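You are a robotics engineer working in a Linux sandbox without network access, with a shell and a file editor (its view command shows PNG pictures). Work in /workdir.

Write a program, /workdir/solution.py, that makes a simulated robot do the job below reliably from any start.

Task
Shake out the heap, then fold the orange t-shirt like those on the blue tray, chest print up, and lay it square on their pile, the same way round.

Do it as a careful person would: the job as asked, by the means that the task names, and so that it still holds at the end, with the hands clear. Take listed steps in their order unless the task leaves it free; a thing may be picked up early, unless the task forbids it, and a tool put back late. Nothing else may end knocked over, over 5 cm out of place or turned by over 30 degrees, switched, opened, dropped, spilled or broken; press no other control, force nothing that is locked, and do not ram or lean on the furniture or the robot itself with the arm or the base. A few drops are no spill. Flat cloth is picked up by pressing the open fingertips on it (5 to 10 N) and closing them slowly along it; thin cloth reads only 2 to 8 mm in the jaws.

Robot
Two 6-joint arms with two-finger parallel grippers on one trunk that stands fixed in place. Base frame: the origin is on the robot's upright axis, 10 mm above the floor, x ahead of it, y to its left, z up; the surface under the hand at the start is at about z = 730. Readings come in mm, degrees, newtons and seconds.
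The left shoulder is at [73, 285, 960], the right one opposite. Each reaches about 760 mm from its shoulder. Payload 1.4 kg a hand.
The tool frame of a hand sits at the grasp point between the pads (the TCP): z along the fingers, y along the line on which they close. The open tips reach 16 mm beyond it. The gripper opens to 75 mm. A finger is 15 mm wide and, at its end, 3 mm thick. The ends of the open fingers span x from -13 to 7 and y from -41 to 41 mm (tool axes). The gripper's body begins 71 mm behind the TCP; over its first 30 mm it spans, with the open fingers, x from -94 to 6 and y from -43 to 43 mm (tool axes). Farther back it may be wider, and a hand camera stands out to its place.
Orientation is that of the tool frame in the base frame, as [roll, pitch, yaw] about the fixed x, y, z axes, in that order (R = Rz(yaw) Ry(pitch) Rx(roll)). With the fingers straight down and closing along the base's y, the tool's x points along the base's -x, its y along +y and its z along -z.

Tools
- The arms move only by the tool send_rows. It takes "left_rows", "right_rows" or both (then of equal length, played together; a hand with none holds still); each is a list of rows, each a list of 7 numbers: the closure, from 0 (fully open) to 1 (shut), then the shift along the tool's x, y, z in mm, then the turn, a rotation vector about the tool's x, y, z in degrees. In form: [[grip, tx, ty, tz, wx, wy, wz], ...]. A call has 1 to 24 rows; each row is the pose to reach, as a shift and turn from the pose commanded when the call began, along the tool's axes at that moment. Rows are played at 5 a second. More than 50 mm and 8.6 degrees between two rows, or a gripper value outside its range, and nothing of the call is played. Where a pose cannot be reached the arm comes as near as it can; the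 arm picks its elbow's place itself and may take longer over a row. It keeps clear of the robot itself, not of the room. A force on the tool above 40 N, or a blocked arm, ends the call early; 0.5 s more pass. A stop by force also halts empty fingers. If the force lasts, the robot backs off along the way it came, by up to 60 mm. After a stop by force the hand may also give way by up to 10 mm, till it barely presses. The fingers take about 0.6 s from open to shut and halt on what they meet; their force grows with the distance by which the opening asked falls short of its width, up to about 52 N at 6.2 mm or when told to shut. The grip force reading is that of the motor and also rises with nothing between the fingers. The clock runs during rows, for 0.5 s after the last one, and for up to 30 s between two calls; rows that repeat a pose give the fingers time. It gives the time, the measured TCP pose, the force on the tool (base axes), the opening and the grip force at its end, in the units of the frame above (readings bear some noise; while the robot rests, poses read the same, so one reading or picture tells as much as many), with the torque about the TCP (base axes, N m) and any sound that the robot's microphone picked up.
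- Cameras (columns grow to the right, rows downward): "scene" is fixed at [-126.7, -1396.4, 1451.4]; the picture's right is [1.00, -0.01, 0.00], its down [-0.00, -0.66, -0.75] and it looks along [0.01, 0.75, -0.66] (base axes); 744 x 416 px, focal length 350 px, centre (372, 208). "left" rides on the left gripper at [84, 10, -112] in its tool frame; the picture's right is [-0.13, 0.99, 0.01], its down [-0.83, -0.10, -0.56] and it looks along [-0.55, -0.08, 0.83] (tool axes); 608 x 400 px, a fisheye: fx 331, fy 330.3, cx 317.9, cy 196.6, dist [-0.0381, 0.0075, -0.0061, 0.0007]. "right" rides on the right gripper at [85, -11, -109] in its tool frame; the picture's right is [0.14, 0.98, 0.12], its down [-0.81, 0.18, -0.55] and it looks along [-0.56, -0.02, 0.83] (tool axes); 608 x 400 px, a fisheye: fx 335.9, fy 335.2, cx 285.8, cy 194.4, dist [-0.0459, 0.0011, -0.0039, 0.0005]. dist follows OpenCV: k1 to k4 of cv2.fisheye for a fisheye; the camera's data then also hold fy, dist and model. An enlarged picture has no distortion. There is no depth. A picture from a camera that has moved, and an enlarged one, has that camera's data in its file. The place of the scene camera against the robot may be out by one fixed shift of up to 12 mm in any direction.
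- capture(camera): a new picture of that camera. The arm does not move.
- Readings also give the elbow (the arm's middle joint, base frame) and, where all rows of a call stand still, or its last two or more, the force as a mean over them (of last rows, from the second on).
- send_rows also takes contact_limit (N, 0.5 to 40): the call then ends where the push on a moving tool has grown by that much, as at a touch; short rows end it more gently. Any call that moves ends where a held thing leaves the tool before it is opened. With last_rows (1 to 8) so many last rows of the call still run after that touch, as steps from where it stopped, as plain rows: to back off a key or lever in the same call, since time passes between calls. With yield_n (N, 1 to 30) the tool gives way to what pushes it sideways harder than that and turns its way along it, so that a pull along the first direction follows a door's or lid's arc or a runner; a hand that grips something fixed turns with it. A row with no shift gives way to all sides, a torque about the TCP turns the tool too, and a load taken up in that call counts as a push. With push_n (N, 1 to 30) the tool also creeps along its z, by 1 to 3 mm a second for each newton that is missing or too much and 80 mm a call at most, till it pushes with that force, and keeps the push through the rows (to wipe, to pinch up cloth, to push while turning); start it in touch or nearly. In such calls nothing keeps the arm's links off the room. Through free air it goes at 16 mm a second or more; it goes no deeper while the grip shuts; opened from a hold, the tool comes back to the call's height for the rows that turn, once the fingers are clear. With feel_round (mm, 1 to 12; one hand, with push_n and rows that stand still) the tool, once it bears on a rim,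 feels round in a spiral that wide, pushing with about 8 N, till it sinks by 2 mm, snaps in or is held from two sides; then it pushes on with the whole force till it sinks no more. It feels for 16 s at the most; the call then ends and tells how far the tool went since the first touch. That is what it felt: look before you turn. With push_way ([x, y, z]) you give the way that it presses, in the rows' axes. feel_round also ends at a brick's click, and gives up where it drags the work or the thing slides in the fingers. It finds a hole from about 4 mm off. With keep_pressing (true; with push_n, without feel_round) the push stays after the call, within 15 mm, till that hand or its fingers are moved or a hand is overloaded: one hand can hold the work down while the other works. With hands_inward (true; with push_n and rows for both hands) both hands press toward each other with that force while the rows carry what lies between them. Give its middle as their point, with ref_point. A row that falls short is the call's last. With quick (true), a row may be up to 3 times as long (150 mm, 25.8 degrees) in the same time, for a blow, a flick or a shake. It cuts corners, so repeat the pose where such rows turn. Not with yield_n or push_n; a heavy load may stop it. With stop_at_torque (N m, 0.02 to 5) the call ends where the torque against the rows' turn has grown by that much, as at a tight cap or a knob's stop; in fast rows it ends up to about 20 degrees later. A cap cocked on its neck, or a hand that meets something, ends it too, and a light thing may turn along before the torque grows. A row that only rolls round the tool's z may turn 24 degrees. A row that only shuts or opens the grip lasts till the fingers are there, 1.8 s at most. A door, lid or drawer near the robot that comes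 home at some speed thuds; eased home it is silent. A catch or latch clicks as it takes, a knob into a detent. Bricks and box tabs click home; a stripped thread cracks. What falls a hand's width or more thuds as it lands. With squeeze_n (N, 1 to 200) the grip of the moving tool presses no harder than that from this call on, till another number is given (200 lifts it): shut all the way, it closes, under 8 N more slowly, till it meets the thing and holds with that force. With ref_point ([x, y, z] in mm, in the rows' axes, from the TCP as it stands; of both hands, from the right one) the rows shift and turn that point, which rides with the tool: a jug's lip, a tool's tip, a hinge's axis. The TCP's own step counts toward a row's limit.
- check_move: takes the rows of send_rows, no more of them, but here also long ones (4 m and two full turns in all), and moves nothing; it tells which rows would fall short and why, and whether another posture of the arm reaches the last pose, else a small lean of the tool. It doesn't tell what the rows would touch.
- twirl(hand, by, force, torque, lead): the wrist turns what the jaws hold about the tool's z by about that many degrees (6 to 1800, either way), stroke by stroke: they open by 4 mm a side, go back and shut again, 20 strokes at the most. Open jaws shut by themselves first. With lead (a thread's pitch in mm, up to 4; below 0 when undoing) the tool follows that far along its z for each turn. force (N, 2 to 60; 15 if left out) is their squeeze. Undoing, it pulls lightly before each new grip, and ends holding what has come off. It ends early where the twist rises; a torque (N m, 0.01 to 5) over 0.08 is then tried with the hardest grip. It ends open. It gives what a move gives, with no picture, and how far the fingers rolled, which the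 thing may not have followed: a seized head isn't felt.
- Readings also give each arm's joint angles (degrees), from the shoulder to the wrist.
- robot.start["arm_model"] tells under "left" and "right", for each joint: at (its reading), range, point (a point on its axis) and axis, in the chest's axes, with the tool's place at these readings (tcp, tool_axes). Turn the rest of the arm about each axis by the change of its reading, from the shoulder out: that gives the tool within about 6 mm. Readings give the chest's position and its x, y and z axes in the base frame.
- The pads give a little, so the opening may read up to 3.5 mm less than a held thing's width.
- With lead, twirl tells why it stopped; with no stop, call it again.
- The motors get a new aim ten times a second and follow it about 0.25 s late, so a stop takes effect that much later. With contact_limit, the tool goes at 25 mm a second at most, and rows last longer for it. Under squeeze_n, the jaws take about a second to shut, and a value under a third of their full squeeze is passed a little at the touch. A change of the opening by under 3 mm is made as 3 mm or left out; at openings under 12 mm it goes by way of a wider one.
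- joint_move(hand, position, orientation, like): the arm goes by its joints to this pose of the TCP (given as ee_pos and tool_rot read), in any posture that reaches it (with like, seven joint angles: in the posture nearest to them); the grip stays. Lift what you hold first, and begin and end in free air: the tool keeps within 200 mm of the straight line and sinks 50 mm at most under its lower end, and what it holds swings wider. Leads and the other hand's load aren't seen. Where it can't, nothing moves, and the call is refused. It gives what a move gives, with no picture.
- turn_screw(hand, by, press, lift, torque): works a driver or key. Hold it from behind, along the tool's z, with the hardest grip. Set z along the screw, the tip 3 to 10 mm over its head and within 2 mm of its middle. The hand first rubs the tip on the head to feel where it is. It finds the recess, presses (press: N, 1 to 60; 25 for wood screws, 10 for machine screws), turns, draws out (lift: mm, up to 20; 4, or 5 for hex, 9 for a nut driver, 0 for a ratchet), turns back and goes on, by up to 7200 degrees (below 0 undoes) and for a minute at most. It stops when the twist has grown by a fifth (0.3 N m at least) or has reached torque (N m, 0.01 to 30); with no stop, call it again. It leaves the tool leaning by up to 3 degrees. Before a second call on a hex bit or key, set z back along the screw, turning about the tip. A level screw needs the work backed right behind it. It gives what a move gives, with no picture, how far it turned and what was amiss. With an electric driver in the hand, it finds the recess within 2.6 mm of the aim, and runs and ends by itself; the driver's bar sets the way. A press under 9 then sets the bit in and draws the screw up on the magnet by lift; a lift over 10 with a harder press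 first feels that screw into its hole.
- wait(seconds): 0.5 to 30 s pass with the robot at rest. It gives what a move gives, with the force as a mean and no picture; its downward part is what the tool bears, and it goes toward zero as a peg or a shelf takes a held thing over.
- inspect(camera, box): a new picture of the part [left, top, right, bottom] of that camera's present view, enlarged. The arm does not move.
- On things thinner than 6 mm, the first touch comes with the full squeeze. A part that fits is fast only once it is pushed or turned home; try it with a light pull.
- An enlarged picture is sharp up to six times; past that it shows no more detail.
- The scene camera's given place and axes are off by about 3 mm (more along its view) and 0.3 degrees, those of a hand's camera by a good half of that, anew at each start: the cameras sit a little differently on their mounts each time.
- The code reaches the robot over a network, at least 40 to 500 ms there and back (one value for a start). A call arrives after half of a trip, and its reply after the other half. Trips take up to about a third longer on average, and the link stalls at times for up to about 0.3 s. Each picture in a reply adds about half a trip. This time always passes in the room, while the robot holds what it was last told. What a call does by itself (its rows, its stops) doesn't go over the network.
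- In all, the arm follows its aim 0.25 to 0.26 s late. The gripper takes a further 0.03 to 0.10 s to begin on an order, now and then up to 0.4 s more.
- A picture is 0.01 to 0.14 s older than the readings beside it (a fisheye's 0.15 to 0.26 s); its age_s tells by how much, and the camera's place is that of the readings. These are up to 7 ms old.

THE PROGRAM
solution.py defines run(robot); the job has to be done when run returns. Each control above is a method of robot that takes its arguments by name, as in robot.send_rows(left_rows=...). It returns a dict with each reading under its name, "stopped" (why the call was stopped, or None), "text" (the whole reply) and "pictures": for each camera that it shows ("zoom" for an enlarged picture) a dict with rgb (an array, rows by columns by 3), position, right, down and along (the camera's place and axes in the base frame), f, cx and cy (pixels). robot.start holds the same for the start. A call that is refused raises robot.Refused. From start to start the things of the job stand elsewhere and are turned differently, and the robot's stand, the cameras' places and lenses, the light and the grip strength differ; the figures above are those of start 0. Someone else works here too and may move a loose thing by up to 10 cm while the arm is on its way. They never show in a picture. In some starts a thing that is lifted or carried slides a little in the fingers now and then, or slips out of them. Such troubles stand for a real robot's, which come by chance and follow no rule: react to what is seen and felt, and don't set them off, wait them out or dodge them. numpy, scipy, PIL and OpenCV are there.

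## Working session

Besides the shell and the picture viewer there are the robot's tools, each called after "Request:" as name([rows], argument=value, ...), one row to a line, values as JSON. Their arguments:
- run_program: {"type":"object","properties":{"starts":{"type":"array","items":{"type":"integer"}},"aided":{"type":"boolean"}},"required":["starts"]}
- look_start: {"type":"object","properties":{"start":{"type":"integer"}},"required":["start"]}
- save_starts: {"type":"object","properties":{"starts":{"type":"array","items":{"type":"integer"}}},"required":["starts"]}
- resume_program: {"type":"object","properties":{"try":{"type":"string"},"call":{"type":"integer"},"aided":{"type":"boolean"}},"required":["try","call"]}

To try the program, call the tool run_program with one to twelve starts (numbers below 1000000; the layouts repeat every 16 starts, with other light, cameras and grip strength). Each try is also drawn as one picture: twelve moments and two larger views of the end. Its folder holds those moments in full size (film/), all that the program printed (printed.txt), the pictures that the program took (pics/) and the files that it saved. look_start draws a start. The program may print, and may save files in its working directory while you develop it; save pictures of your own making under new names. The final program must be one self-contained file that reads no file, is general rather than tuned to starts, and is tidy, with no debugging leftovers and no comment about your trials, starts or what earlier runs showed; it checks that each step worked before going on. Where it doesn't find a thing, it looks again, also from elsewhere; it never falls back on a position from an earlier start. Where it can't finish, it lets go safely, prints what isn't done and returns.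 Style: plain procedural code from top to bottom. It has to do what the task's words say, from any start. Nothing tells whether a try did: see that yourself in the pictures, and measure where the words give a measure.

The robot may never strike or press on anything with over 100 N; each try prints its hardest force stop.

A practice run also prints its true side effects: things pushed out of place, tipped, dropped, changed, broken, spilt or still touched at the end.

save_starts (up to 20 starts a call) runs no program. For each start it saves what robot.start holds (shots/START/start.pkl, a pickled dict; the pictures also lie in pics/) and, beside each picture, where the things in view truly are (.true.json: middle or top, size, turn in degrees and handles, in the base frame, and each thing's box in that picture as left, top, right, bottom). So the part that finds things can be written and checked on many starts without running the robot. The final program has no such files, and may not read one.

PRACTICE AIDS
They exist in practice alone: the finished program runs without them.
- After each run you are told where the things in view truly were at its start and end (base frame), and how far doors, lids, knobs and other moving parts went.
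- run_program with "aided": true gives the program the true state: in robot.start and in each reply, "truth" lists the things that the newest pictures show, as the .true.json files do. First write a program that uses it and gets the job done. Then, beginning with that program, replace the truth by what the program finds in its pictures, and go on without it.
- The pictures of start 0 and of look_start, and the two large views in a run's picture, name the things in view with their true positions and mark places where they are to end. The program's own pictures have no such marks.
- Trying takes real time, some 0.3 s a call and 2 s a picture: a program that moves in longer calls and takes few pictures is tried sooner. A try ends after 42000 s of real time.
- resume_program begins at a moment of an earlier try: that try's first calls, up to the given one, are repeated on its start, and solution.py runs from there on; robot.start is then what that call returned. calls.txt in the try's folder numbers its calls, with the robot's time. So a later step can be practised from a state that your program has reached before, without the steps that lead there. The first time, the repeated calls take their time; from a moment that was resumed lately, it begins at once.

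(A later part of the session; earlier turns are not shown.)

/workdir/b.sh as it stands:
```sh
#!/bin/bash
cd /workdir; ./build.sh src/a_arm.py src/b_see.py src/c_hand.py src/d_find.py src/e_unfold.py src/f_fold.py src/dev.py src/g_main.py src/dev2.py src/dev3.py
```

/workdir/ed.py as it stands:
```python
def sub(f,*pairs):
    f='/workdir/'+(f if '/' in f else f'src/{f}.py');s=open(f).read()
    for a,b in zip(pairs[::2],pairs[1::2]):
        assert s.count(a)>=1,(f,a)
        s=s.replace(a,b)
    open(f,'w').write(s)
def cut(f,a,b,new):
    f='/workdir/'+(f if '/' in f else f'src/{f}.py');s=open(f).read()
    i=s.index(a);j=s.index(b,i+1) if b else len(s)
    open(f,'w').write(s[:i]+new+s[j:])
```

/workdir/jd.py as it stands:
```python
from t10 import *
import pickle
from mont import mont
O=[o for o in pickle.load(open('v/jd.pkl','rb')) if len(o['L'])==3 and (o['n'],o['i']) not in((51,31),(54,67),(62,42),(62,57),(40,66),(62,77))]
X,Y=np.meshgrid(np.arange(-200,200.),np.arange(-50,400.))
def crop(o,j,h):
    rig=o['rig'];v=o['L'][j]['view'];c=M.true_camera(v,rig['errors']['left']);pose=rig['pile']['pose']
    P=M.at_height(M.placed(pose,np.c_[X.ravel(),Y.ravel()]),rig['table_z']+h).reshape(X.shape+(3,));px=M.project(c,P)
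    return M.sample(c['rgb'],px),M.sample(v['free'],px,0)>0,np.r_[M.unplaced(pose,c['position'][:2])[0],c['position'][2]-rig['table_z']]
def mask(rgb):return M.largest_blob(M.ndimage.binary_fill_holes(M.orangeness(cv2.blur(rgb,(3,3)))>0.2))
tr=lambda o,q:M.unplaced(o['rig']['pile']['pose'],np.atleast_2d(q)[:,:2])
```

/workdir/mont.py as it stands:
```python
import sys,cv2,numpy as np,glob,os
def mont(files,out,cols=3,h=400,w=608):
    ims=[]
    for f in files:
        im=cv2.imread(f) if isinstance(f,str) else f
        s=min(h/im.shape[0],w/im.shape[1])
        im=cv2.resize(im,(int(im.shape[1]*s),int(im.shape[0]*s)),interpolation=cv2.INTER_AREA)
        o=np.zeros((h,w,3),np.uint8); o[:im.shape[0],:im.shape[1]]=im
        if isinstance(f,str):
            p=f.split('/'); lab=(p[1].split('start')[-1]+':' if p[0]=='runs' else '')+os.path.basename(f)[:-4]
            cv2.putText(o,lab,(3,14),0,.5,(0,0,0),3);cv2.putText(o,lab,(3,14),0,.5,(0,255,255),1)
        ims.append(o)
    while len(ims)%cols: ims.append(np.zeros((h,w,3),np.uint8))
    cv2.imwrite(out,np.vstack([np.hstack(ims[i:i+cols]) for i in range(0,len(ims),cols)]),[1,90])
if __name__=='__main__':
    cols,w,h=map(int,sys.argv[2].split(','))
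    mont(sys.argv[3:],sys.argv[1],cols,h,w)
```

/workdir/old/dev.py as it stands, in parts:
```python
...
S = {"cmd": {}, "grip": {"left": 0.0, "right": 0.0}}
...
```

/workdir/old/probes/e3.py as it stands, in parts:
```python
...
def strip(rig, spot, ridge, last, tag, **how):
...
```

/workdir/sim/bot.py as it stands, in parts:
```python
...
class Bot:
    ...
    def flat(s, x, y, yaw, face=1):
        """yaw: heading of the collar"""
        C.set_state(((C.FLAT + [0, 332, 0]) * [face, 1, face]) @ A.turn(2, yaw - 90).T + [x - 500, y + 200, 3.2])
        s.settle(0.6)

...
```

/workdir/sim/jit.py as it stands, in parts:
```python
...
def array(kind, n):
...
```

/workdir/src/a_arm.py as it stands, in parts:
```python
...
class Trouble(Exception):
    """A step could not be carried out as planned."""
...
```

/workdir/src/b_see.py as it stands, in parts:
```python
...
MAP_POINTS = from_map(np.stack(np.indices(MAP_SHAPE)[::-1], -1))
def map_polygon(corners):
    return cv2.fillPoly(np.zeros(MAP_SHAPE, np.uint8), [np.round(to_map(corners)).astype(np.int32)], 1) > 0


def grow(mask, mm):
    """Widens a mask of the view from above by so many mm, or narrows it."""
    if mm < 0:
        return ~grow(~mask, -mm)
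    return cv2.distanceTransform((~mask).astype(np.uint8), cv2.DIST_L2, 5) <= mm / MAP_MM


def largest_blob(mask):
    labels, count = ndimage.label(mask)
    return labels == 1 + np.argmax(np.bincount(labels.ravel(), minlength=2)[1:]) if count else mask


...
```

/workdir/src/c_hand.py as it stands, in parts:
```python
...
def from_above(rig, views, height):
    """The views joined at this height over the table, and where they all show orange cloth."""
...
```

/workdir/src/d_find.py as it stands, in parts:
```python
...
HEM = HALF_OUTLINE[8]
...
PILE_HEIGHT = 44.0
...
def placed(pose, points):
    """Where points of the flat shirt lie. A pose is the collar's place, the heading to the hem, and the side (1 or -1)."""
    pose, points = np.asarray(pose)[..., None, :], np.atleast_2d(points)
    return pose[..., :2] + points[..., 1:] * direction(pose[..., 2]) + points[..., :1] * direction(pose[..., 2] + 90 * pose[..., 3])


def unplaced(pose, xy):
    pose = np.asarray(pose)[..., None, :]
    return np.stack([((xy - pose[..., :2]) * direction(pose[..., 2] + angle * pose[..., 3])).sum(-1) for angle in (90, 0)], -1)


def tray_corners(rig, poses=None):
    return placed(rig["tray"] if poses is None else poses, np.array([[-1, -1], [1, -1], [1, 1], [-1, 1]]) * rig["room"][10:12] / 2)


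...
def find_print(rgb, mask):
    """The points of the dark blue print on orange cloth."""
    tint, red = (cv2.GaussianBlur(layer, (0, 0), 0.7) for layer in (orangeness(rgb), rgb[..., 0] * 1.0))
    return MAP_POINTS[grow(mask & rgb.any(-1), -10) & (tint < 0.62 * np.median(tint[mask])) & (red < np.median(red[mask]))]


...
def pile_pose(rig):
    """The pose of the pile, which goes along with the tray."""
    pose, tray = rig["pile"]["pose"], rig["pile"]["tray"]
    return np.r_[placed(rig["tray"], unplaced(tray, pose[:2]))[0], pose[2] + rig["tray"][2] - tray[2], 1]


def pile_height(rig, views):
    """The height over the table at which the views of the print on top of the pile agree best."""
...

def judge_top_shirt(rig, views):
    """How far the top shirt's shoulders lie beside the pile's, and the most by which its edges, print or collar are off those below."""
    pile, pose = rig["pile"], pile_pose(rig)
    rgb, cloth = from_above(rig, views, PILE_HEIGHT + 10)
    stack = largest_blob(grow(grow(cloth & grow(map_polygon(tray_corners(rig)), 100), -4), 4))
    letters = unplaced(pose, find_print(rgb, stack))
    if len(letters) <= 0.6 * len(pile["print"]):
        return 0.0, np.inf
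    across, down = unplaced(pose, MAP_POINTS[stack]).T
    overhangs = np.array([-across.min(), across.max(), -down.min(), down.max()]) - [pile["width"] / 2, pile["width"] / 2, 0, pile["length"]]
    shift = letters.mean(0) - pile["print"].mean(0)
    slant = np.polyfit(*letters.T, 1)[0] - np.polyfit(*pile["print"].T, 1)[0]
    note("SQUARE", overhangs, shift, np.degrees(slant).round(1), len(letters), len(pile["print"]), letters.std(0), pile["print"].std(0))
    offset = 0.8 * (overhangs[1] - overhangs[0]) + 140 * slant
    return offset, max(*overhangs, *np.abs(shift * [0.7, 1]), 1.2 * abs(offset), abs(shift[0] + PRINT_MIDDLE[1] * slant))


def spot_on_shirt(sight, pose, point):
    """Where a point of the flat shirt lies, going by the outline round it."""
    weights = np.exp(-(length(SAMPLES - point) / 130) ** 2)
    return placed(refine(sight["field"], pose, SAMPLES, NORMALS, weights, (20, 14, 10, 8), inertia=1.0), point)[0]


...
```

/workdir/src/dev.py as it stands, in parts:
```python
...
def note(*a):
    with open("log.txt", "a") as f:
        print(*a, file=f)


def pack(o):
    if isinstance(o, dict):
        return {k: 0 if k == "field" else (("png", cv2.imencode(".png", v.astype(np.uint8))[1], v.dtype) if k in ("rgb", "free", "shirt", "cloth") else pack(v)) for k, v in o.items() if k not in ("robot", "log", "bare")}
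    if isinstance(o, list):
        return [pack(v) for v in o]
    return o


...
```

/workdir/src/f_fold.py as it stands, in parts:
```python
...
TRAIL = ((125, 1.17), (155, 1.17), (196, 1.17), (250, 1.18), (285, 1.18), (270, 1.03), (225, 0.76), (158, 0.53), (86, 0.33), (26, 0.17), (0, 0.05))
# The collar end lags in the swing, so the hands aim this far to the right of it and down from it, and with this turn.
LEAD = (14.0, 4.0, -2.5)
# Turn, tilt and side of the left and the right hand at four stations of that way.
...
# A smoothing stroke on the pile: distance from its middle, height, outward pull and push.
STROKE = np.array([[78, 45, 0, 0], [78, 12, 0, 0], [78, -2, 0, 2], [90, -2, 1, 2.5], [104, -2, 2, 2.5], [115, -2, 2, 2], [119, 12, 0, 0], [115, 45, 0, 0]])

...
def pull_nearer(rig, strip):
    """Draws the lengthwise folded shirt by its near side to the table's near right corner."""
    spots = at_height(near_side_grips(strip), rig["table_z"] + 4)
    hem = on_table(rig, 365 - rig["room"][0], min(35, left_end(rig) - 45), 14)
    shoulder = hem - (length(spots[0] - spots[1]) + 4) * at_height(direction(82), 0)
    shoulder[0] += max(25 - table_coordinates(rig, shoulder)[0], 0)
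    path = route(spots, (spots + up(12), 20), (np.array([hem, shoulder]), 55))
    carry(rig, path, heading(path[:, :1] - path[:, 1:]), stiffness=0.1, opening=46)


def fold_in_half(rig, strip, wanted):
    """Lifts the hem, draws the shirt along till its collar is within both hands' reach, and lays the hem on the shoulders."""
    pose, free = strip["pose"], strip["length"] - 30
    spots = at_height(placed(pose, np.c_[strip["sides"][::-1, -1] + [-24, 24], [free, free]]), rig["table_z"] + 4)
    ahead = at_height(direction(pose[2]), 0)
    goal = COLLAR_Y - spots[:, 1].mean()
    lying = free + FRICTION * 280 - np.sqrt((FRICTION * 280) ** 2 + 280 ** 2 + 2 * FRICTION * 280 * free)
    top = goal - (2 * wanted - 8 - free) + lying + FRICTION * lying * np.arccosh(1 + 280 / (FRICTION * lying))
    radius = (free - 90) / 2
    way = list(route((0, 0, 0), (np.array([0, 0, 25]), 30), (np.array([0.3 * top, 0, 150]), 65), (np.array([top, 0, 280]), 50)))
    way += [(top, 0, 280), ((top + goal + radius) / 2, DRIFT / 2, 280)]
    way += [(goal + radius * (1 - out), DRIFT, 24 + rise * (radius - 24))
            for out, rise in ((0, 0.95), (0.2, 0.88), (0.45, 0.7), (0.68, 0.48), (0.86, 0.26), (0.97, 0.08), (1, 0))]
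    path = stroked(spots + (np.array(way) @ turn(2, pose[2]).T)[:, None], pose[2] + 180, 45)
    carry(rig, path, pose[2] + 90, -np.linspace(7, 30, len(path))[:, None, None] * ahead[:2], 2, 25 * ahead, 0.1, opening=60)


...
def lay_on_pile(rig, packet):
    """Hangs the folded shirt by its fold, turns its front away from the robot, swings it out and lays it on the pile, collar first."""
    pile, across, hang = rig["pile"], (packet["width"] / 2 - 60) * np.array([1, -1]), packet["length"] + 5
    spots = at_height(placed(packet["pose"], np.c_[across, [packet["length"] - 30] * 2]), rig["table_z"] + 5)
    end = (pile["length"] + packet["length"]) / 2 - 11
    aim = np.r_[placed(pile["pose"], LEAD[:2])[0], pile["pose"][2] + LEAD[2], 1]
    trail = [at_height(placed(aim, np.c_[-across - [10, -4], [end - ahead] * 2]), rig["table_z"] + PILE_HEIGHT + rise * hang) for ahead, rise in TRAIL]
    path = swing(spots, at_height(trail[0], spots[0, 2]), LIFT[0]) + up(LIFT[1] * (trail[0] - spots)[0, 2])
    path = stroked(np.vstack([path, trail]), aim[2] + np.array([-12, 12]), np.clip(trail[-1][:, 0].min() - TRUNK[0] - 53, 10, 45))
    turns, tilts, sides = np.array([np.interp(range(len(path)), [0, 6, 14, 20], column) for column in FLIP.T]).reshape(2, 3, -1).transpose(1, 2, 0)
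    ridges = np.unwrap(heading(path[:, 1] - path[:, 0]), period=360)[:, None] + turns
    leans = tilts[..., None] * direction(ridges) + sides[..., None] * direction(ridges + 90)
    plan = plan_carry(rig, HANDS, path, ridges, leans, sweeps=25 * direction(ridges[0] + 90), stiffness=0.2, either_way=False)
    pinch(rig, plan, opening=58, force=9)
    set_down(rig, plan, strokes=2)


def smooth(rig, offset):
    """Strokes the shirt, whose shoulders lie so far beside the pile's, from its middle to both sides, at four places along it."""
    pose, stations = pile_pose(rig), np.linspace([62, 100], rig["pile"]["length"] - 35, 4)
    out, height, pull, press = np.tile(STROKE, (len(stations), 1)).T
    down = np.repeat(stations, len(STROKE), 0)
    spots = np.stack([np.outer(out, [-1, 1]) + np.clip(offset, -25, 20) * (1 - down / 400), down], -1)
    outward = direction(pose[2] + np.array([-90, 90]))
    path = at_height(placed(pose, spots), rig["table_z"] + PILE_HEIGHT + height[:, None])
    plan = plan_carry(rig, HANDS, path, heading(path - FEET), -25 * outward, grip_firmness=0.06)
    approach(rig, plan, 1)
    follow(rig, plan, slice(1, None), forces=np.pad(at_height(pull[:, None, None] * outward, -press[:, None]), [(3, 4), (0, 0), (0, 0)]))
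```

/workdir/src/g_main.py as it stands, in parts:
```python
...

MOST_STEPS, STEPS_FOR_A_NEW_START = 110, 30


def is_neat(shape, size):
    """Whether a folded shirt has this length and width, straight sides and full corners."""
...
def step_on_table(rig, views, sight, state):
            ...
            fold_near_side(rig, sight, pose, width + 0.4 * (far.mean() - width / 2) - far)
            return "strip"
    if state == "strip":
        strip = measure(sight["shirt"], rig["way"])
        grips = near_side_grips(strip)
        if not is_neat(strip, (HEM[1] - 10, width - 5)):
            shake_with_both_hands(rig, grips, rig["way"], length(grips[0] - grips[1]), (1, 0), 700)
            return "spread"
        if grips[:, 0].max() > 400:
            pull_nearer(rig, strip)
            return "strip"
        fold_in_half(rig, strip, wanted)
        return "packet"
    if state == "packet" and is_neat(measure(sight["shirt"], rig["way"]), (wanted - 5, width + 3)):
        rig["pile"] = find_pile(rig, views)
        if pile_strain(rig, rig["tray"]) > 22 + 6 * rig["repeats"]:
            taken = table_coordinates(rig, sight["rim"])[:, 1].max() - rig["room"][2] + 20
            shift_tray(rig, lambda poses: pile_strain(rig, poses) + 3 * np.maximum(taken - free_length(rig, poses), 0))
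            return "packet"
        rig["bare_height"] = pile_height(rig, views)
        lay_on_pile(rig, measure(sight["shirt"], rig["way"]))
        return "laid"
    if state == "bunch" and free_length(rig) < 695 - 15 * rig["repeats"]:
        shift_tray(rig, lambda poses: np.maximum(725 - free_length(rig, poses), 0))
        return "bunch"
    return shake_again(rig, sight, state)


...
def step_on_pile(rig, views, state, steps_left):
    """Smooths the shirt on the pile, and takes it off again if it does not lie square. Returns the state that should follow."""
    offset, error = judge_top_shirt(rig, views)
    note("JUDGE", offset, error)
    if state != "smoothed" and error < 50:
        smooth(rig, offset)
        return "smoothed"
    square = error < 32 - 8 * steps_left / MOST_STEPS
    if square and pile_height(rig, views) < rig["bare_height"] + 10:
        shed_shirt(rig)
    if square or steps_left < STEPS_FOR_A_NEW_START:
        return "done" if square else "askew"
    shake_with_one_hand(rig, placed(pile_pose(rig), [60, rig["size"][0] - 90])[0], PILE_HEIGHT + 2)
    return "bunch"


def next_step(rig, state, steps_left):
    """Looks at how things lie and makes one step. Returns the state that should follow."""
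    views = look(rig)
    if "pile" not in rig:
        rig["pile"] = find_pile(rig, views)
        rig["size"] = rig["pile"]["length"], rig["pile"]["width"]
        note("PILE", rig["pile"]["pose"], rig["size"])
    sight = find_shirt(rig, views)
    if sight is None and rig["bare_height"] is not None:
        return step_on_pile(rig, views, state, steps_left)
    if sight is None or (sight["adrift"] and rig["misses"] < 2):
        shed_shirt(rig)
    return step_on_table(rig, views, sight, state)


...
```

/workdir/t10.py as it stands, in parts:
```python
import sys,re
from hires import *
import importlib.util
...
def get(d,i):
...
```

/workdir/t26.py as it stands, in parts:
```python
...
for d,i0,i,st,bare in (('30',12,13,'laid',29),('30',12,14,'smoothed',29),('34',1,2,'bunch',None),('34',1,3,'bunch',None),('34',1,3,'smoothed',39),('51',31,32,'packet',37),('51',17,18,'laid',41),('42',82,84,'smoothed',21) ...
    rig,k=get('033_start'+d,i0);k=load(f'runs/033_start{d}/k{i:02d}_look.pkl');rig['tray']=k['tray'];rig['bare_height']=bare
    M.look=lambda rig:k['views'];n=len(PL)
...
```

```bash
cd /workdir && for n in 58 62 67; do grep -h -B6 -A4 "^TROUBLE a move" runs/034_start$n/log.txt | cut -c1-420; echo; done;  grep -h -B4 "^TROUBLE the fing" runs/034_start50/log.txt | cut -c1-220; grep -h -A1 NEAT runs/034_start54/log.txt | cut -c1-170 | head -8
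```

```text
PLAN lay_on_pile 31 -1.0 4 108 [ 352.4  -96.5  750.1  499.1 -109.3  750.1] [ -6.   42.  -12.1  -2.7   7.9 -11.6] [291.9 341.1 810.2 273.3 162.1 810.2] [-84.2  26.9  26.8 -43.8  11.4  43.7]
[1688.5 +5.4 w2/9732] send_rows n10 Q  l: [350.5 -54.2 925.6] F[ 0.1 -0.6  0.7] g57.7/0.0 r: [497.6 -97.7 939.1] F[7.  3.1 2.3] g58.0/0.0
[1692.5 +4.0 w47/9779] send_rows n13 Q  l: [356.2 -73.9 759.1] F[-1.2  2.8  8.4] g6.2/46.6 r: [ 507.7 -108.   781.4] F[-3.7 -0.1  9. ] g5.8/41.5
[1698.2 +5.7 w105/9884] send_rows n24 Q  l: [333.8 322.2 816.9] F[ 0.2 -0.7  0.7] g35.8/0.1 r: [322.4 146.6 816.5] F[ 0.2 -0.4  0.9] g36.2/0.0
[1699.3 +1.1 w18/9902] send_rows n6 Q  l: [309.3 328.6 815.4] F[ 2.4  0.5 -2. ] g35.8/0.0 r: [303.7 142.6 806.7] F[-0.1 -0.2 -0.2] g36.2/0.2
    TEXT right hand out of reach, approached as far as the arm can: row 1 (row 1: the arm would meet the robot's body; short by 5.0 mm and 1.0 degrees)
TROUBLE a move ended early (it fell short)
[1701.6 +2.3 w16/9932] send_rows n2   l: [309.5 328.2 815.4] F[ 0.7 -0.2  0.4] g32.8/0.1 r: [302.9 142.  806. ] F[ 0.4  0.2 -0.2] g33.2/0.1
[1702.9 +1.3 w16/9948] send_rows n3 Q  l: [343.8 344.5 896.8] F[ 0.  -0.8 -1.2] g32.8/0.1 r: [314.8 166.2 984.1] F[ 0.2  3.2 -0.3] g33.2/0.0
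STATE packet [493.1 337.1 -15.6   1. ] calls 958
[1708.6 +5.7 w3/9952] send_rows n16 Q  l: [ 478.6  340.4 1178.5] F[-0.7  0.6  0.1] g0.0/40.7 r: [ 482.6 -342.3 1177.4] F[-0.4  0.4 -1. ] g0.0/41.1

TRAY [499.2 249.4 -10.9   1. ] calls 1024 HEIGHT 25.0
NEAT [ 404.4 -409.1   85.4    1. ] 336 281 1.02 [-139. -139. -140. -139. -138. -151.  135.  138.  141.  141.  145.  146.]
PLAN lay_on_pile 31 -0.0 4 108 [ 348.6  -98.1  748.4  509.5 -111.1  748.4] [ -2.6  30.2 -12.3   2.7   4.8 -11.5] [315.5 389.7 808.4 273.6 200.1 808.4] [-86.   15.3  28.7 -45.5   8.9  44. ]
[1737.0 +4.8 w2/10792] send_rows n9 Q  l: [336.4 -68.7 946.3] F[ 0.9 -3.3  0.9] g58.5/0.0 r: [508.  -89.8 937.6] F[-8.1 -3.  -2.7] g58.1/0.1
[1739.6 +2.6 w35/10827] send_rows n13 Q  l: [339.4 -71.7 774.5] F[-0.7  3.8 11.6] g36.6/0.6 r: [522.1 -86.4 770.1] F[-6.1 -2.8 10.3] g36.3/0.4
    TEXT left hand out of reach, approached as far as the arm can: row 10 (row 10: the arm would meet the robot's body; short by 12.0 mm and 5.0 degrees)
TROUBLE a move ended early (it fell short)
[1742.6 +3.0 w23/10881] send_rows n2   l: [344.  -75.7 780.2] F[-0.6 -0.2  1.7] g32.6/0.3 r: [523.7 -86.3 778.1] F[-2.9 -1.3  0.6] g33.3/0.0
[1744.4 +1.8 w22/10903] send_rows n4 Q  l: [483.3  24.9 939. ] F[-1.7  1.5 -1.3] g32.2/0.0 r: [ 604.3 -249.6  941. ] F[-5.2 -1.2 -2.1] g33.3/0.0
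STATE packet [522.  359.9  -7.4   1. ] calls 1032
[1749.1 +4.7 w2/10906] send_rows n12 Q  l: [ 480.9  339.3 1182.4] F[-0.7  0.6  1.4] g0.0/26.6 r: [ 480.8 -339.9 1178.8] F[-1.9 -0.2 -1.5] g0.0/40.7

TRAY [481.1 376.1  11.5   1. ] calls 499 HEIGHT 35.0
NEAT [ 445.4 -553.4   87.7    1. ] 662 273 1.019 [-136. -136. -137. -139. -138. -136. -136. -135. -133. -134. -134. -136. -138. -139. -133.  138.  134.  136.  135.  137.  135.  136.  138.  139.  139.  139.  138.  136.  128.  135.]
PLAN fold_in_half 26 5.0 4 121 [359.9  82.8 732.1 580.3  73.8 732.1] [-3.8 33.4 -7.1  9.9 45.1 -6.8] [ 332.1 -379.8  760.1  552.6 -388.7  760.1] [ -5.2  22.6 -55.5   6.3  32.2 -22.1]
[924.1 +5.4 w2/5316] send_rows n10 Q  l: [367.4 108.2 917.7] F[-1.   1.5  0.6] g59.4/0.0 r: [558.5  67.  909.1] F[4.5 3.8 0.7] g60.2/0.1
[926.1 +2.0 w14/5330] send_rows n13 Q stopped in row 7 (left hand): the force on the tool passed its limit at 40 N (the readings are from after the stop); the commanded pose is now the measured one l: [356.4 116.2 747.8] F[0.2 0.2 0.5] g59.4/0.1 r: [590.1  89.2 754.3] F[-5.4 -4.   1.1] g60.2/0.0
    TEXT stops so far: 1, the hardest at 40 N | stopped in row 7 (left hand): the force on the tool passed its limit at 40 N (the readings are from after the stop); the commanded pose is now the measured one
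TROUBLE a move ended early (stopped in row 7 (left hand): the force on the tool passed its limit at 40 N (the readings are from after the stop); the commanded pose is now the measured one)
[930.3 +4.2 w28/5380] send_rows n2   l: [356.5 116.3 747.8] F[0.7 0.2 0.5] g32.8/0.3 r: [590.   90.6 756.4] F[-1.  -0.7  0.2] g33.8/0.0
    TEXT stops so far: 1, the hardest at 40 N
[932.2 +1.9 w14/5394] send_rows n5 Q  l: [451.3 212.9 870.4] F[ 0.1  0.  -0.5] g32.8/0.1 r: [ 721.2 -102.9  986.6] F[7.9 4.  1.6] g33.8/0.0
    TEXT stops so far: 1, the hardest at 40 N

JUDGE 23.911470149247855 48.83276292359916
PLAN shake_with_one_hand 37 6.0 15 0 [371.5 205.  781.3] [43.6 25.9  0. ] [586.   70.5 763.3] [12.5 25.4 33.9]
[2303.3 +6.8 w3/11549] send_rows n12 Q  l: [ 314.7  327.9 1205. ] F[0.8 0.3 1.4] g0.0/9.9 r: [362.4 182.3 978.5] F[-3.6 -8.7 -3.4] g50.0/0.0
[2307.4 +4.1 w67/11616] send_rows n13 Q  r: [371.7 202.3 792.1] F[-0.3 -2.2  3.7] g0.0/31.4
TROUBLE the fingers caught nothing
NEAT [ 630.5 -504.5   93.     1. ] 664 282 1.011 [-147. -145. -144. -142. -142. -140. -138. -138. -140. -138. -142. -138. -142. -137. -137.  133.  135.  137.  139.  141. 
PLAN lift_and_stretch 17 9.0 11 62 [ 491.   113.2  739.1  510.2 -425.7  739.1] [92.2 -3.5 -0.  93.6 -2.2 -0. ] [ 335.5  118.  1364.1  383.  -484.3 1319.1] [ 90.6 -14.8 -6
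--
NEAT [ 631.8 -504.4   93.2    1. ] 667 274 1.006 [-141. -137. -135. -139. -137. -137. -138. -136. -134. -135. -139. -131. -135. -128. -134.  134.  136.  134.  136.  137. 
PLAN pull_nearer 14 9.0 0 9 [ 490.8  115.8  740.1  510.1 -426.1  740.1] [-88.1   1.2   0.  -88.1   0.1   0. ] [ 361.1   63.6  753.1  307.2 -477.3  753.1] [-94.3   1.1   0
--
NEAT [ 409.4 -566.4   85.5    1. ] 664 268 1.012 [-134. -135. -135. -136. -135. -134. -135. -134. -133. -131. -130. -129. -128. -133. -134.  134.  131.  130.  133.  132. 
PLAN fold_in_half 26 5.0 4 107 [366.   72.7 740.1 568.6  56.7 740.1] [-7.3 36.4 -7.1 12.3 32.9 -6.8] [ 321.6 -374.9  768.1  524.2 -390.9  768.1] [-10.3  22.7 -53.9   9.  
```

```bash
cd /workdir && export OMP_NUM_THREADS=1 && python3 - <<'E'
from ed import *
cut('d_find','def judge_top_shirt','def spot_on_shirt','''def find_stack(rig, views, height):
    """What lies on the tray, in the view from straight above it: how far out its four edges are, its print and its height."""
    rgb, cloth = from_above(rig, views[4:5], height)
    stack = largest_blob(grow(grow(cloth & grow(map_polygon(tray_corners(rig)), 100), -2), 2))
    if stack.sum() < 5000:
        raise Trouble("the pile on the tray is not in sight")
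    points, letters = (unplaced(pile_pose(rig), xy) for xy in (MAP_POINTS[stack], find_print(rgb, stack)))
    return {"edges": np.array([-points.min(0), points.max(0)]), "print": letters, "height": pile_height(rig, views)}


def judge_top_shirt(stack, bare, smoothed):
    """How far the top shirt's collar lies beside the pile's, going by its print, and a measure in mm of how far it is from lying square."""
    if len(stack["print"]) <= 0.6 * len(bare["print"]):
        return 0.0, np.inf
    overhangs = stack["edges"] - bare["edges"]
    shift = stack["print"].mean(0) - bare["print"].mean(0)
    slant = np.polyfit(*stack["print"].T, 1)[0] - np.polyfit(*bare["print"].T, 1)[0]
    offset = 300 * slant + 0.35 * shift[0] - 11 * smoothed
    note("SQUARE", overhangs.T.ravel(), shift, np.degrees(slant).round(1), len(stack["print"]), len(bare["print"]))
    return offset, max(1.2 * overhangs.max(), *overhangs.sum(0), 0.8 * abs(offset), *np.abs(shift * [0.6, 1]))


''')
sub('g_main','rig["bare_height"] = pile_height(rig, views)','rig["bare"] = find_stack(rig, views, PILE_HEIGHT - 8)',
'''    offset, error = judge_top_shirt(rig, views)
''','''    stack = find_stack(rig, views, PILE_HEIGHT + 11)
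    offset, error = judge_top_shirt(stack, rig["bare"], state == "smoothed")
''',
'pile_height(rig, views) < rig["bare_height"] + 10','stack["height"] < rig["bare"]["height"] + 10',
'bare_height','bare',
'rig["pile"]["length"], rig["pile"]["width"]','rig["pile"]["length"], rig["pile"]["width"] - SPREAD',
'32 - 8 * steps_left','29 - 8 * steps_left',
'''= 110, 30
''','''= 110, 30
# How much wider the folded shirt gets when its rounded sides are stroked flat.
SPREAD = 14.0
''')
sub('f_fold','''pile, across, hang = rig["pile"], (packet["width"] / 2 - 60) * np.array([1, -1]), packet["length"] + 5''','''pile, across, hang = rig["pile"], np.array([77.0, -77.0]), packet["length"] + 7''',
'''    end = (pile["length"] + packet["length"]) / 2 - 11
    aim = np.r_[placed(pile["pose"], LEAD[:2])[0], pile["pose"][2] + LEAD[2], 1]
''','''    aim, end = np.r_[placed(pile["pose"], [LEAD[0], 0])[0], pile["pose"][2] + LEAD[1], 1], pile["length"] - 15
''','to the right of it and down from it, and with this turn','to the right of it, and with this turn','(14.0, 4.0, -2.5)','(14.0, -2.5)',
'365 - rig["room"][0]','372 - rig["room"][0]',
'''    top = goal - (2 * wanted - 8 - free)''','''    slack = HEM[1] - 14 - strip["length"]
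    top = goal - (2 * wanted - 1.7 * slack - 8 - free)''',
'''and lays the hem on the shoulders."""''','''and lays the hem on the shoulders.
    A shirt that lies slack is folded shorter, since it will hang out on its way to the pile."""''',
'[[78, 45, 0, 0], [78, 12, 0, 0], [78, -2, 0, 2], [90, -2, 1, 2.5], [104, -2, 2, 2.5], [115, -2, 2, 2], [119, 12, 0, 0], [115, 45, 0, 0]]',
'[[76, 45, 0, 0], [76, 12, 0, 0], [76, -2, 0, 2], [87, -2, 1, 2.5], [99, -2, 2, 2.5], [109, -2, 2, 2], [113, 12, 0, 0], [109, 45, 0, 0]]',
'np.clip(offset, -25, 20)','np.clip(0.8 * offset, -25, 20)','whose shoulders lie so far','whose collar lies so far')
sub('g_main','.max() > 400','.max() > 407')
sub('dev','("robot", "log", "bare")','("robot", "log", "bare")')
E
./b.sh; cat > t35.py <<'E'
from jd import *
M.pile_height=lambda *a:0;E=[]
for o in O:
    rig=o['rig'];S=[]
    for j,h in enumerate((36,55,55)):
        rig['tray']=o['L'][j]['tray'];S.append(M.find_stack(rig,[0]*4+[o['L'][j]['view']],h))
    a,b=M.judge_top_shirt(S[1],S[0],0),M.judge_top_shirt(S[2],S[0],1);ov=S[2]['edges']-S[0]['edges']
    S[2]['edges']=S[0]['edges']+np.maximum(ov-[[7,-1],[7,5]],-4);c=M.judge_top_shirt(S[2],S[0],1);E.append((b[1],c[1]))
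    n=[tr(o,o['L'][j]['T']['orange t-shirt']['neck'])[0,0]+12 for j in(1,2)]
    print(o['n'],'%2d'%o['i'],'L %3d(%3d) e%2d'%(a[0],n[0],a[1]),' M %3d(%3d) e%2d -> %2d'%(b[0],n[1],b[1],c[1]),ov.T.ravel().round(),'hem',-tr(o,o['L'][2]['T']['orange t-shirt']['own_corners'][0])[0,0].round())
E=np.array(E);print([(t,(E[20:]<t).mean(0)*100) for t in(22,24,26,29)])
E
python3 t35.py
```

```text
30 12 L   5( 12) e25  M   3(  8) e29 -> 21 [13. 17. -7. 15.] hem 136.0
32 18 L  -2(  7) e18  M  -5(  7) e25 -> 15 [ 9. 17.  5.  3.] hem 79.0
36 14 L  -3(  0) e25  M  -4(  0) e30 -> 16 [19. 11. 11.  5.] hem 127.0
36 35 L   6(  5) e24  M  10( 11) e30 -> 16 [19. 12.  6. 11.] hem 153.0
36 51 L   0( -5) e35  M  -3( -2) e28 -> 23 [24.  2.  8. 20.] hem 129.0
36 67 L -16(-13) e34  M -11( -8) e26 -> 21 [21.  6. 14. 12.] hem 128.0
40 19 L -13( -9) e25  M  -3( -5) e23 -> 10 [16.  8. -3. 11.] hem 136.0
41 19 L   7(  3) e14  M  14(  3) e11 -> 11 [4. 2. 8. 1.] hem 122.0
41 36 L   0( -5) e15  M   2( -5) e10 -> 10 [ 5.  5. -1.  5.] hem 138.0
42 14 L   4(  4) e28  M  14(  0) e28 -> 19 [23.  2.  5. -2.] hem 150.0
42 37 L  -8(-10) e42  M   8( -6) e23 -> 20 [15.  9. 11. 12.] hem 139.0
42 82 L -21(-33) e31  M -20(-32) e30 -> 16 [17. 14.  8.  6.] hem 108.0
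43 11 L  -7( -5) e20  M  -2( -6) e21 ->  7 [11. 10. -4.  5.] hem 126.0
44 12 L  41( 68) e33  M  32( 51) e47 -> 33 [20. 27. 14. -4.] hem 79.0
44 31 L  -7( -6) e16  M  -7(-15) e21 ->  7 [13.  9. -4.  6.] hem 129.0
46 17 L -23(-15) e28  M -12(-18) e28 -> 20 [24.  0. -2. -3.] hem 149.0
46 32 L -30(-27) e24  M -18(-26) e21 -> 14 [18. -4. -1. 15.] hem 109.0
49 16 L  -1(  1) e15  M   0( -3) e11 ->  4 [10.  1.  1.  8.] hem 112.0
51 17 L  -6(  1) e45  M  -1( 16) e49 -> 41 [41.  6.  1. 26.] hem 182.0
51 63 L  -8(  2) e33  M  -8(  5) e25 -> 19 [16. -1. -2. 21.] hem 124.0
50 39 L  10(  3) e37  M  12(  1) e39 -> 25 [23. 17.  5. 17.] hem 145.0
50 60 L  25( 29) e32  M  28( 43) e37 -> 37 [ 2. 18. -7. 16.] hem 89.0
52 12 L  16(  2) e26  M   7(  1) e35 -> 21 [18. 17.  8.  8.] hem 128.0
52 51 L -12(-23) e36  M -17(-21) e25 -> 21 [16. -5.  9. 17.] hem 102.0
53 24 L  13( -2) e20  M  -3( -4) e11 -> 11 [-3.  7. -7.  9.] hem 89.0
54 24 L -14(  5) e31  M   8(  2) e39 -> 25 [18. 21.  1. 11.] hem 127.0
54 40 L -27( -8) e27  M  -6( -6) e29 -> 21 [25.  4. -5.  8.] hem 99.0
54 85 L   2(  3) e28  M  13(  6) e17 -> 14 [ 7.  4. -9. 15.] hem 150.0
55 18 L   6(  9) e15  M   5(  7) e18 ->  9 [12.  7. -9.  8.] hem 131.0
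56 13 L  27( 27) e23  M   9( 19) e16 -> 11 [-2. 14. -8. 11.] hem 103.0
58 20 L  19( 22) e35  M  24( 23) e38 -> 24 [23. 15.  1. 17.] hem 170.0
58 53 L  41( 41) e33  M  27( 41) e21 -> 21 [ 3. 14.  4.  9.] hem 77.0
58 71 L  32( 27) e26  M  23( 22) e20 -> 18 [ 5. 16. -5. 13.] hem 132.0
60 12 L   7( 10) e20  M   7(  4) e21 -> 13 [ 2. 18.  1.  7.] hem 99.0
60 36 L   8(  5) e20  M   2(  3) e21 -> 13 [-4. 18.  6.  2.] hem 77.0
60 56 L -10(  6) e22  M   2(  3) e24 -> 24 [ 5. 17.  6.  4.] hem 123.0
60 71 L -17( -5) e25  M -11( -4) e22 -> 18 [ 0.  3.  7. 15.] hem 104.0
61 15 L   6(  0) e32  M  13( -4) e26 -> 19 [18.  9. 13.  6.] hem 136.0
61 28 L -18(-23) e51  M -17(-28) e38 -> 34 [27. -1. 13. 26.] hem 148.0
61 41 L -10(-13) e40  M  -8(-24) e37 -> 38 [20. 12. 31.  4.] hem 151.0
61 54 L  29( 26) e45  M  26( 23) e34 -> 30 [-2.  3. 23. 12.] hem 110.0
62 12 L  10(  8) e37  M   7(  2) e35 -> 21 [14. 21. -5. 21.] hem 127.0
62 58 L  11( 33) e41  M  21( 38) e53 -> 39 [ 36.  18. -12.  17.] hem 178.0
63 21 L  12(  3) e16  M  11( -1) e21 ->  9 [14.  7.  6.  1.] hem 108.0
67 30 L  28( 14) e31  M  19( 12) e19 -> 15 [ 7.  3. -0. 16.] hem 106.0
67 42 L  12( -1) e31  M   2(  1) e25 -> 19 [ 5. -1.  0. 21.] hem 92.0
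[(22, array([38.5, 65.4])), (24, array([42.3, 65.4])), (26, array([53.8, 80.8])), (29, array([57.7, 80.8]))]
```

```bash
cd /workdir && ls && wc -l src/*.py && cat b.sh build.sh && cat src/g_main.py
```

```text
__pycache__
a.log
b.log
b.sh
build.sh
cache.py
cache2.py
chain.py
ctl
e1.py
ed.py
fake.py
fin.py
fin.sh
fin2.py
fits.py
gs.py
hem.py
hem2.py
hires.py
jd.py
lg.sh
lk.py
lm.py
mont.py
old
pics
pl.py
pl2.py
prog.py
q.py
q2.py
q3.py
runs
sg.py
shots
show.py
sim
sn.py
solution.py
sq.py
src
st.py
start0
t1.py
t10.py
t11.py
t12.py
t13.py
t14.py
t15.py
t16.py
t17.py
t18.py
t19.py
t2.py
t20.py
t21.py
t22.py
t23.py
t24.py
t25.py
t26.py
t27.py
t28.py
t29.py
t3.py
t30.py
t31.py
t32.py
t33.py
t34.py
t35.py
t4.py
t5.py
t6.py
t7.py
t8.py
t9.py
tc.py
tf.py
tl.py
tm.py
tm2.py
tm3.py
tm4.py
top.log
tp.py
tq.py
tr.py
trn.py
tt.py
v
vw.py
w1.py
w2.py
w3.py
w4.py
w5.py
w6.py
wo.py
zc.py
  287 src/a_arm.py
  239 src/b_see.py
  174 src/c_hand.py
  276 src/d_find.py
  119 src/dev.py
   69 src/dev2.py
    3 src/dev3.py
  133 src/e_unfold.py
  166 src/f_fold.py
  129 src/g_main.py
 1595 total
#!/bin/bash
cd /workdir; ./build.sh src/a_arm.py src/b_see.py src/c_hand.py src/d_find.py src/e_unfold.py src/f_fold.py src/dev.py src/g_main.py src/dev2.py src/dev3.py
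#!/bin/bash
# build.sh parts... -> solution.py
cd /workdir; cat "$@" > solution.py; python3 -m py_compile solution.py


# ---------------------------------------------------------------- the job

MOST_STEPS, STEPS_FOR_A_NEW_START = 110, 30
# How much wider the folded shirt gets when its rounded sides are stroked flat.
SPREAD = 14.0


def is_neat(shape, size):
    """Whether a folded shirt has this length and width, straight sides and full corners."""
    note("NEAT", shape["pose"], round(shape["length"]), round(shape["width"]), round(shape["fill"], 3), shape["sides"][:, ::4].round().ravel())
    bulges = np.abs(shape["sides"]) - shape["width"] / 2
    return (abs(shape["length"] - size[0]) < 0.05 * size[0] and abs(shape["width"] - size[1]) < 19
            and -25 < bulges.min() and bulges.max() < 14 and shape["fill"] > 0.96)


def step_on_table(rig, views, sight, state):
    """Makes the next fold if the last step came out well, else shakes the shirt out. Returns the state that should follow."""
    wanted, width = rig["size"]
    if state == "folded":
        pose, _, _, flat = recognise(rig, sight)
        far, crooked = far_fold(sight, pose)
        note("FAR", pose, flat, far, crooked, len(sight["print"]))
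        if flat and len(sight["print"]) < 100 and np.abs(far - width / 2).max() < 18 and crooked < 14:
            rig["way"] = pose[2]
            fold_near_side(rig, sight, pose, width + 0.4 * (far.mean() - width / 2) - far)
            return "strip"
    if state == "strip":
        strip = measure(sight["shirt"], rig["way"])
        grips = near_side_grips(strip)
        if not is_neat(strip, (HEM[1] - 10, width - 5)):
            shake_with_both_hands(rig, grips, rig["way"], length(grips[0] - grips[1]), (1, 0), 700)
            return "spread"
        if grips[:, 0].max() > 407:
            pull_nearer(rig, strip)
            return "strip"
        fold_in_half(rig, strip, wanted)
        return "packet"
    if state == "packet" and is_neat(measure(sight["shirt"], rig["way"]), (wanted - 5, width + 3)):
        rig["pile"] = find_pile(rig, views)
        if pile_strain(rig, rig["tray"]) > 22 + 6 * rig["repeats"]:
            taken = table_coordinates(rig, sight["rim"])[:, 1].max() - rig["room"][2] + 20
            shift_tray(rig, lambda poses: pile_strain(rig, poses) + 3 * np.maximum(taken - free_length(rig, poses), 0))
            return "packet"
        rig["bare"] = find_stack(rig, views, PILE_HEIGHT - 8)
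        lay_on_pile(rig, measure(sight["shirt"], rig["way"]))
        return "laid"
    if state == "bunch" and free_length(rig) < 695 - 15 * rig["repeats"]:
        shift_tray(rig, lambda poses: np.maximum(725 - free_length(rig, poses), 0))
        return "bunch"
    return shake_again(rig, sight, state)


def shed_shirt(rig):
    """The shirt lies nowhere, so it may hang on a hand: unloads both over the table."""
    for hand in HANDS[::-1]:
        unload(rig, hand)
    raise Trouble("the loose shirt is neither on the table nor on the pile")


def step_on_pile(rig, views, state, steps_left):
    """Smooths the shirt on the pile, and takes it off again if it does not lie square. Returns the state that should follow."""
    stack = find_stack(rig, views, PILE_HEIGHT + 11)
    offset, error = judge_top_shirt(stack, rig["bare"], state == "smoothed")
    note("JUDGE", offset, error)
    if state != "smoothed" and error < 50:
        smooth(rig, offset)
        return "smoothed"
    square = error < 29 - 8 * steps_left / MOST_STEPS
    if square and stack["height"] < rig["bare"]["height"] + 10:
        shed_shirt(rig)
    if square or steps_left < STEPS_FOR_A_NEW_START:
        return "done" if square else "askew"
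    shake_with_one_hand(rig, placed(pile_pose(rig), [60, rig["size"][0] - 90])[0], PILE_HEIGHT + 2)
    return "bunch"


def next_step(rig, state, steps_left):
    """Looks at how things lie and makes one step. Returns the state that should follow."""
    views = look(rig)
    if "pile" not in rig:
        rig["pile"] = find_pile(rig, views)
        rig["size"] = rig["pile"]["length"], rig["pile"]["width"] - SPREAD
        note("PILE", rig["pile"]["pose"], rig["size"])
    sight = find_shirt(rig, views)
    if sight is None and rig["bare"] is not None:
        return step_on_pile(rig, views, state, steps_left)
    if sight is None or (sight["adrift"] and rig["misses"] < 2):
        shed_shirt(rig)
    return step_on_table(rig, views, sight, state)


def job(rig, state="heap"):
    """Goes from step to step till the shirt lies on the pile; returns the last state."""
    for steps_left in range(MOST_STEPS, 0, -1):
        try:
            before, state = state, next_step(rig, state, steps_left)
            rig.update(misses=0, repeats=rig["repeats"] + 1 if state == before else 0)
        except Trouble as trouble:
            print("Trying again:", trouble)
            rig["misses"] += 1
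            lifted = any(holds(rig, hand) and fingertips(rig, hand)[2] > rig["table_z"] + 40 for hand in HANDS)
            if (lifted or rig["misses"] > 1) and state not in ("laid", "smoothed"):
                state = "heap"
            let_go_safely(rig)
        if state in ("done", "askew") or rig["misses"] > 6:
            break
    return state


def run(robot):
    rig = {"robot": robot, "reply": robot.start, "misses": 0, "repeats": 0, "shakes": 0, "tray_home": None, "bare": None}
    rig["aim"] = {hand: np.r_[read_joints(rig, hand), 1 - robot.start[hand + "_grip_width"] / 75] for hand in HANDS}
    try:
        hold_still(rig)
        survey(rig)
    except Trouble as trouble:
        print(f"Not done: the shirt is untouched, because {trouble}.")
        return
    state = job(rig)
    if not put_tray_back(rig):
        print("Not done: the tray is not back in its place.")
    if state == "done":
        print("The shirt is folded and lies on the pile.")
    elif state in ("laid", "smoothed", "askew"):
        print("Not done: the shirt is on the pile, but not smooth and square on it.")
    else:
        print("Not done: the shirt is not folded and laid on the pile.")
```

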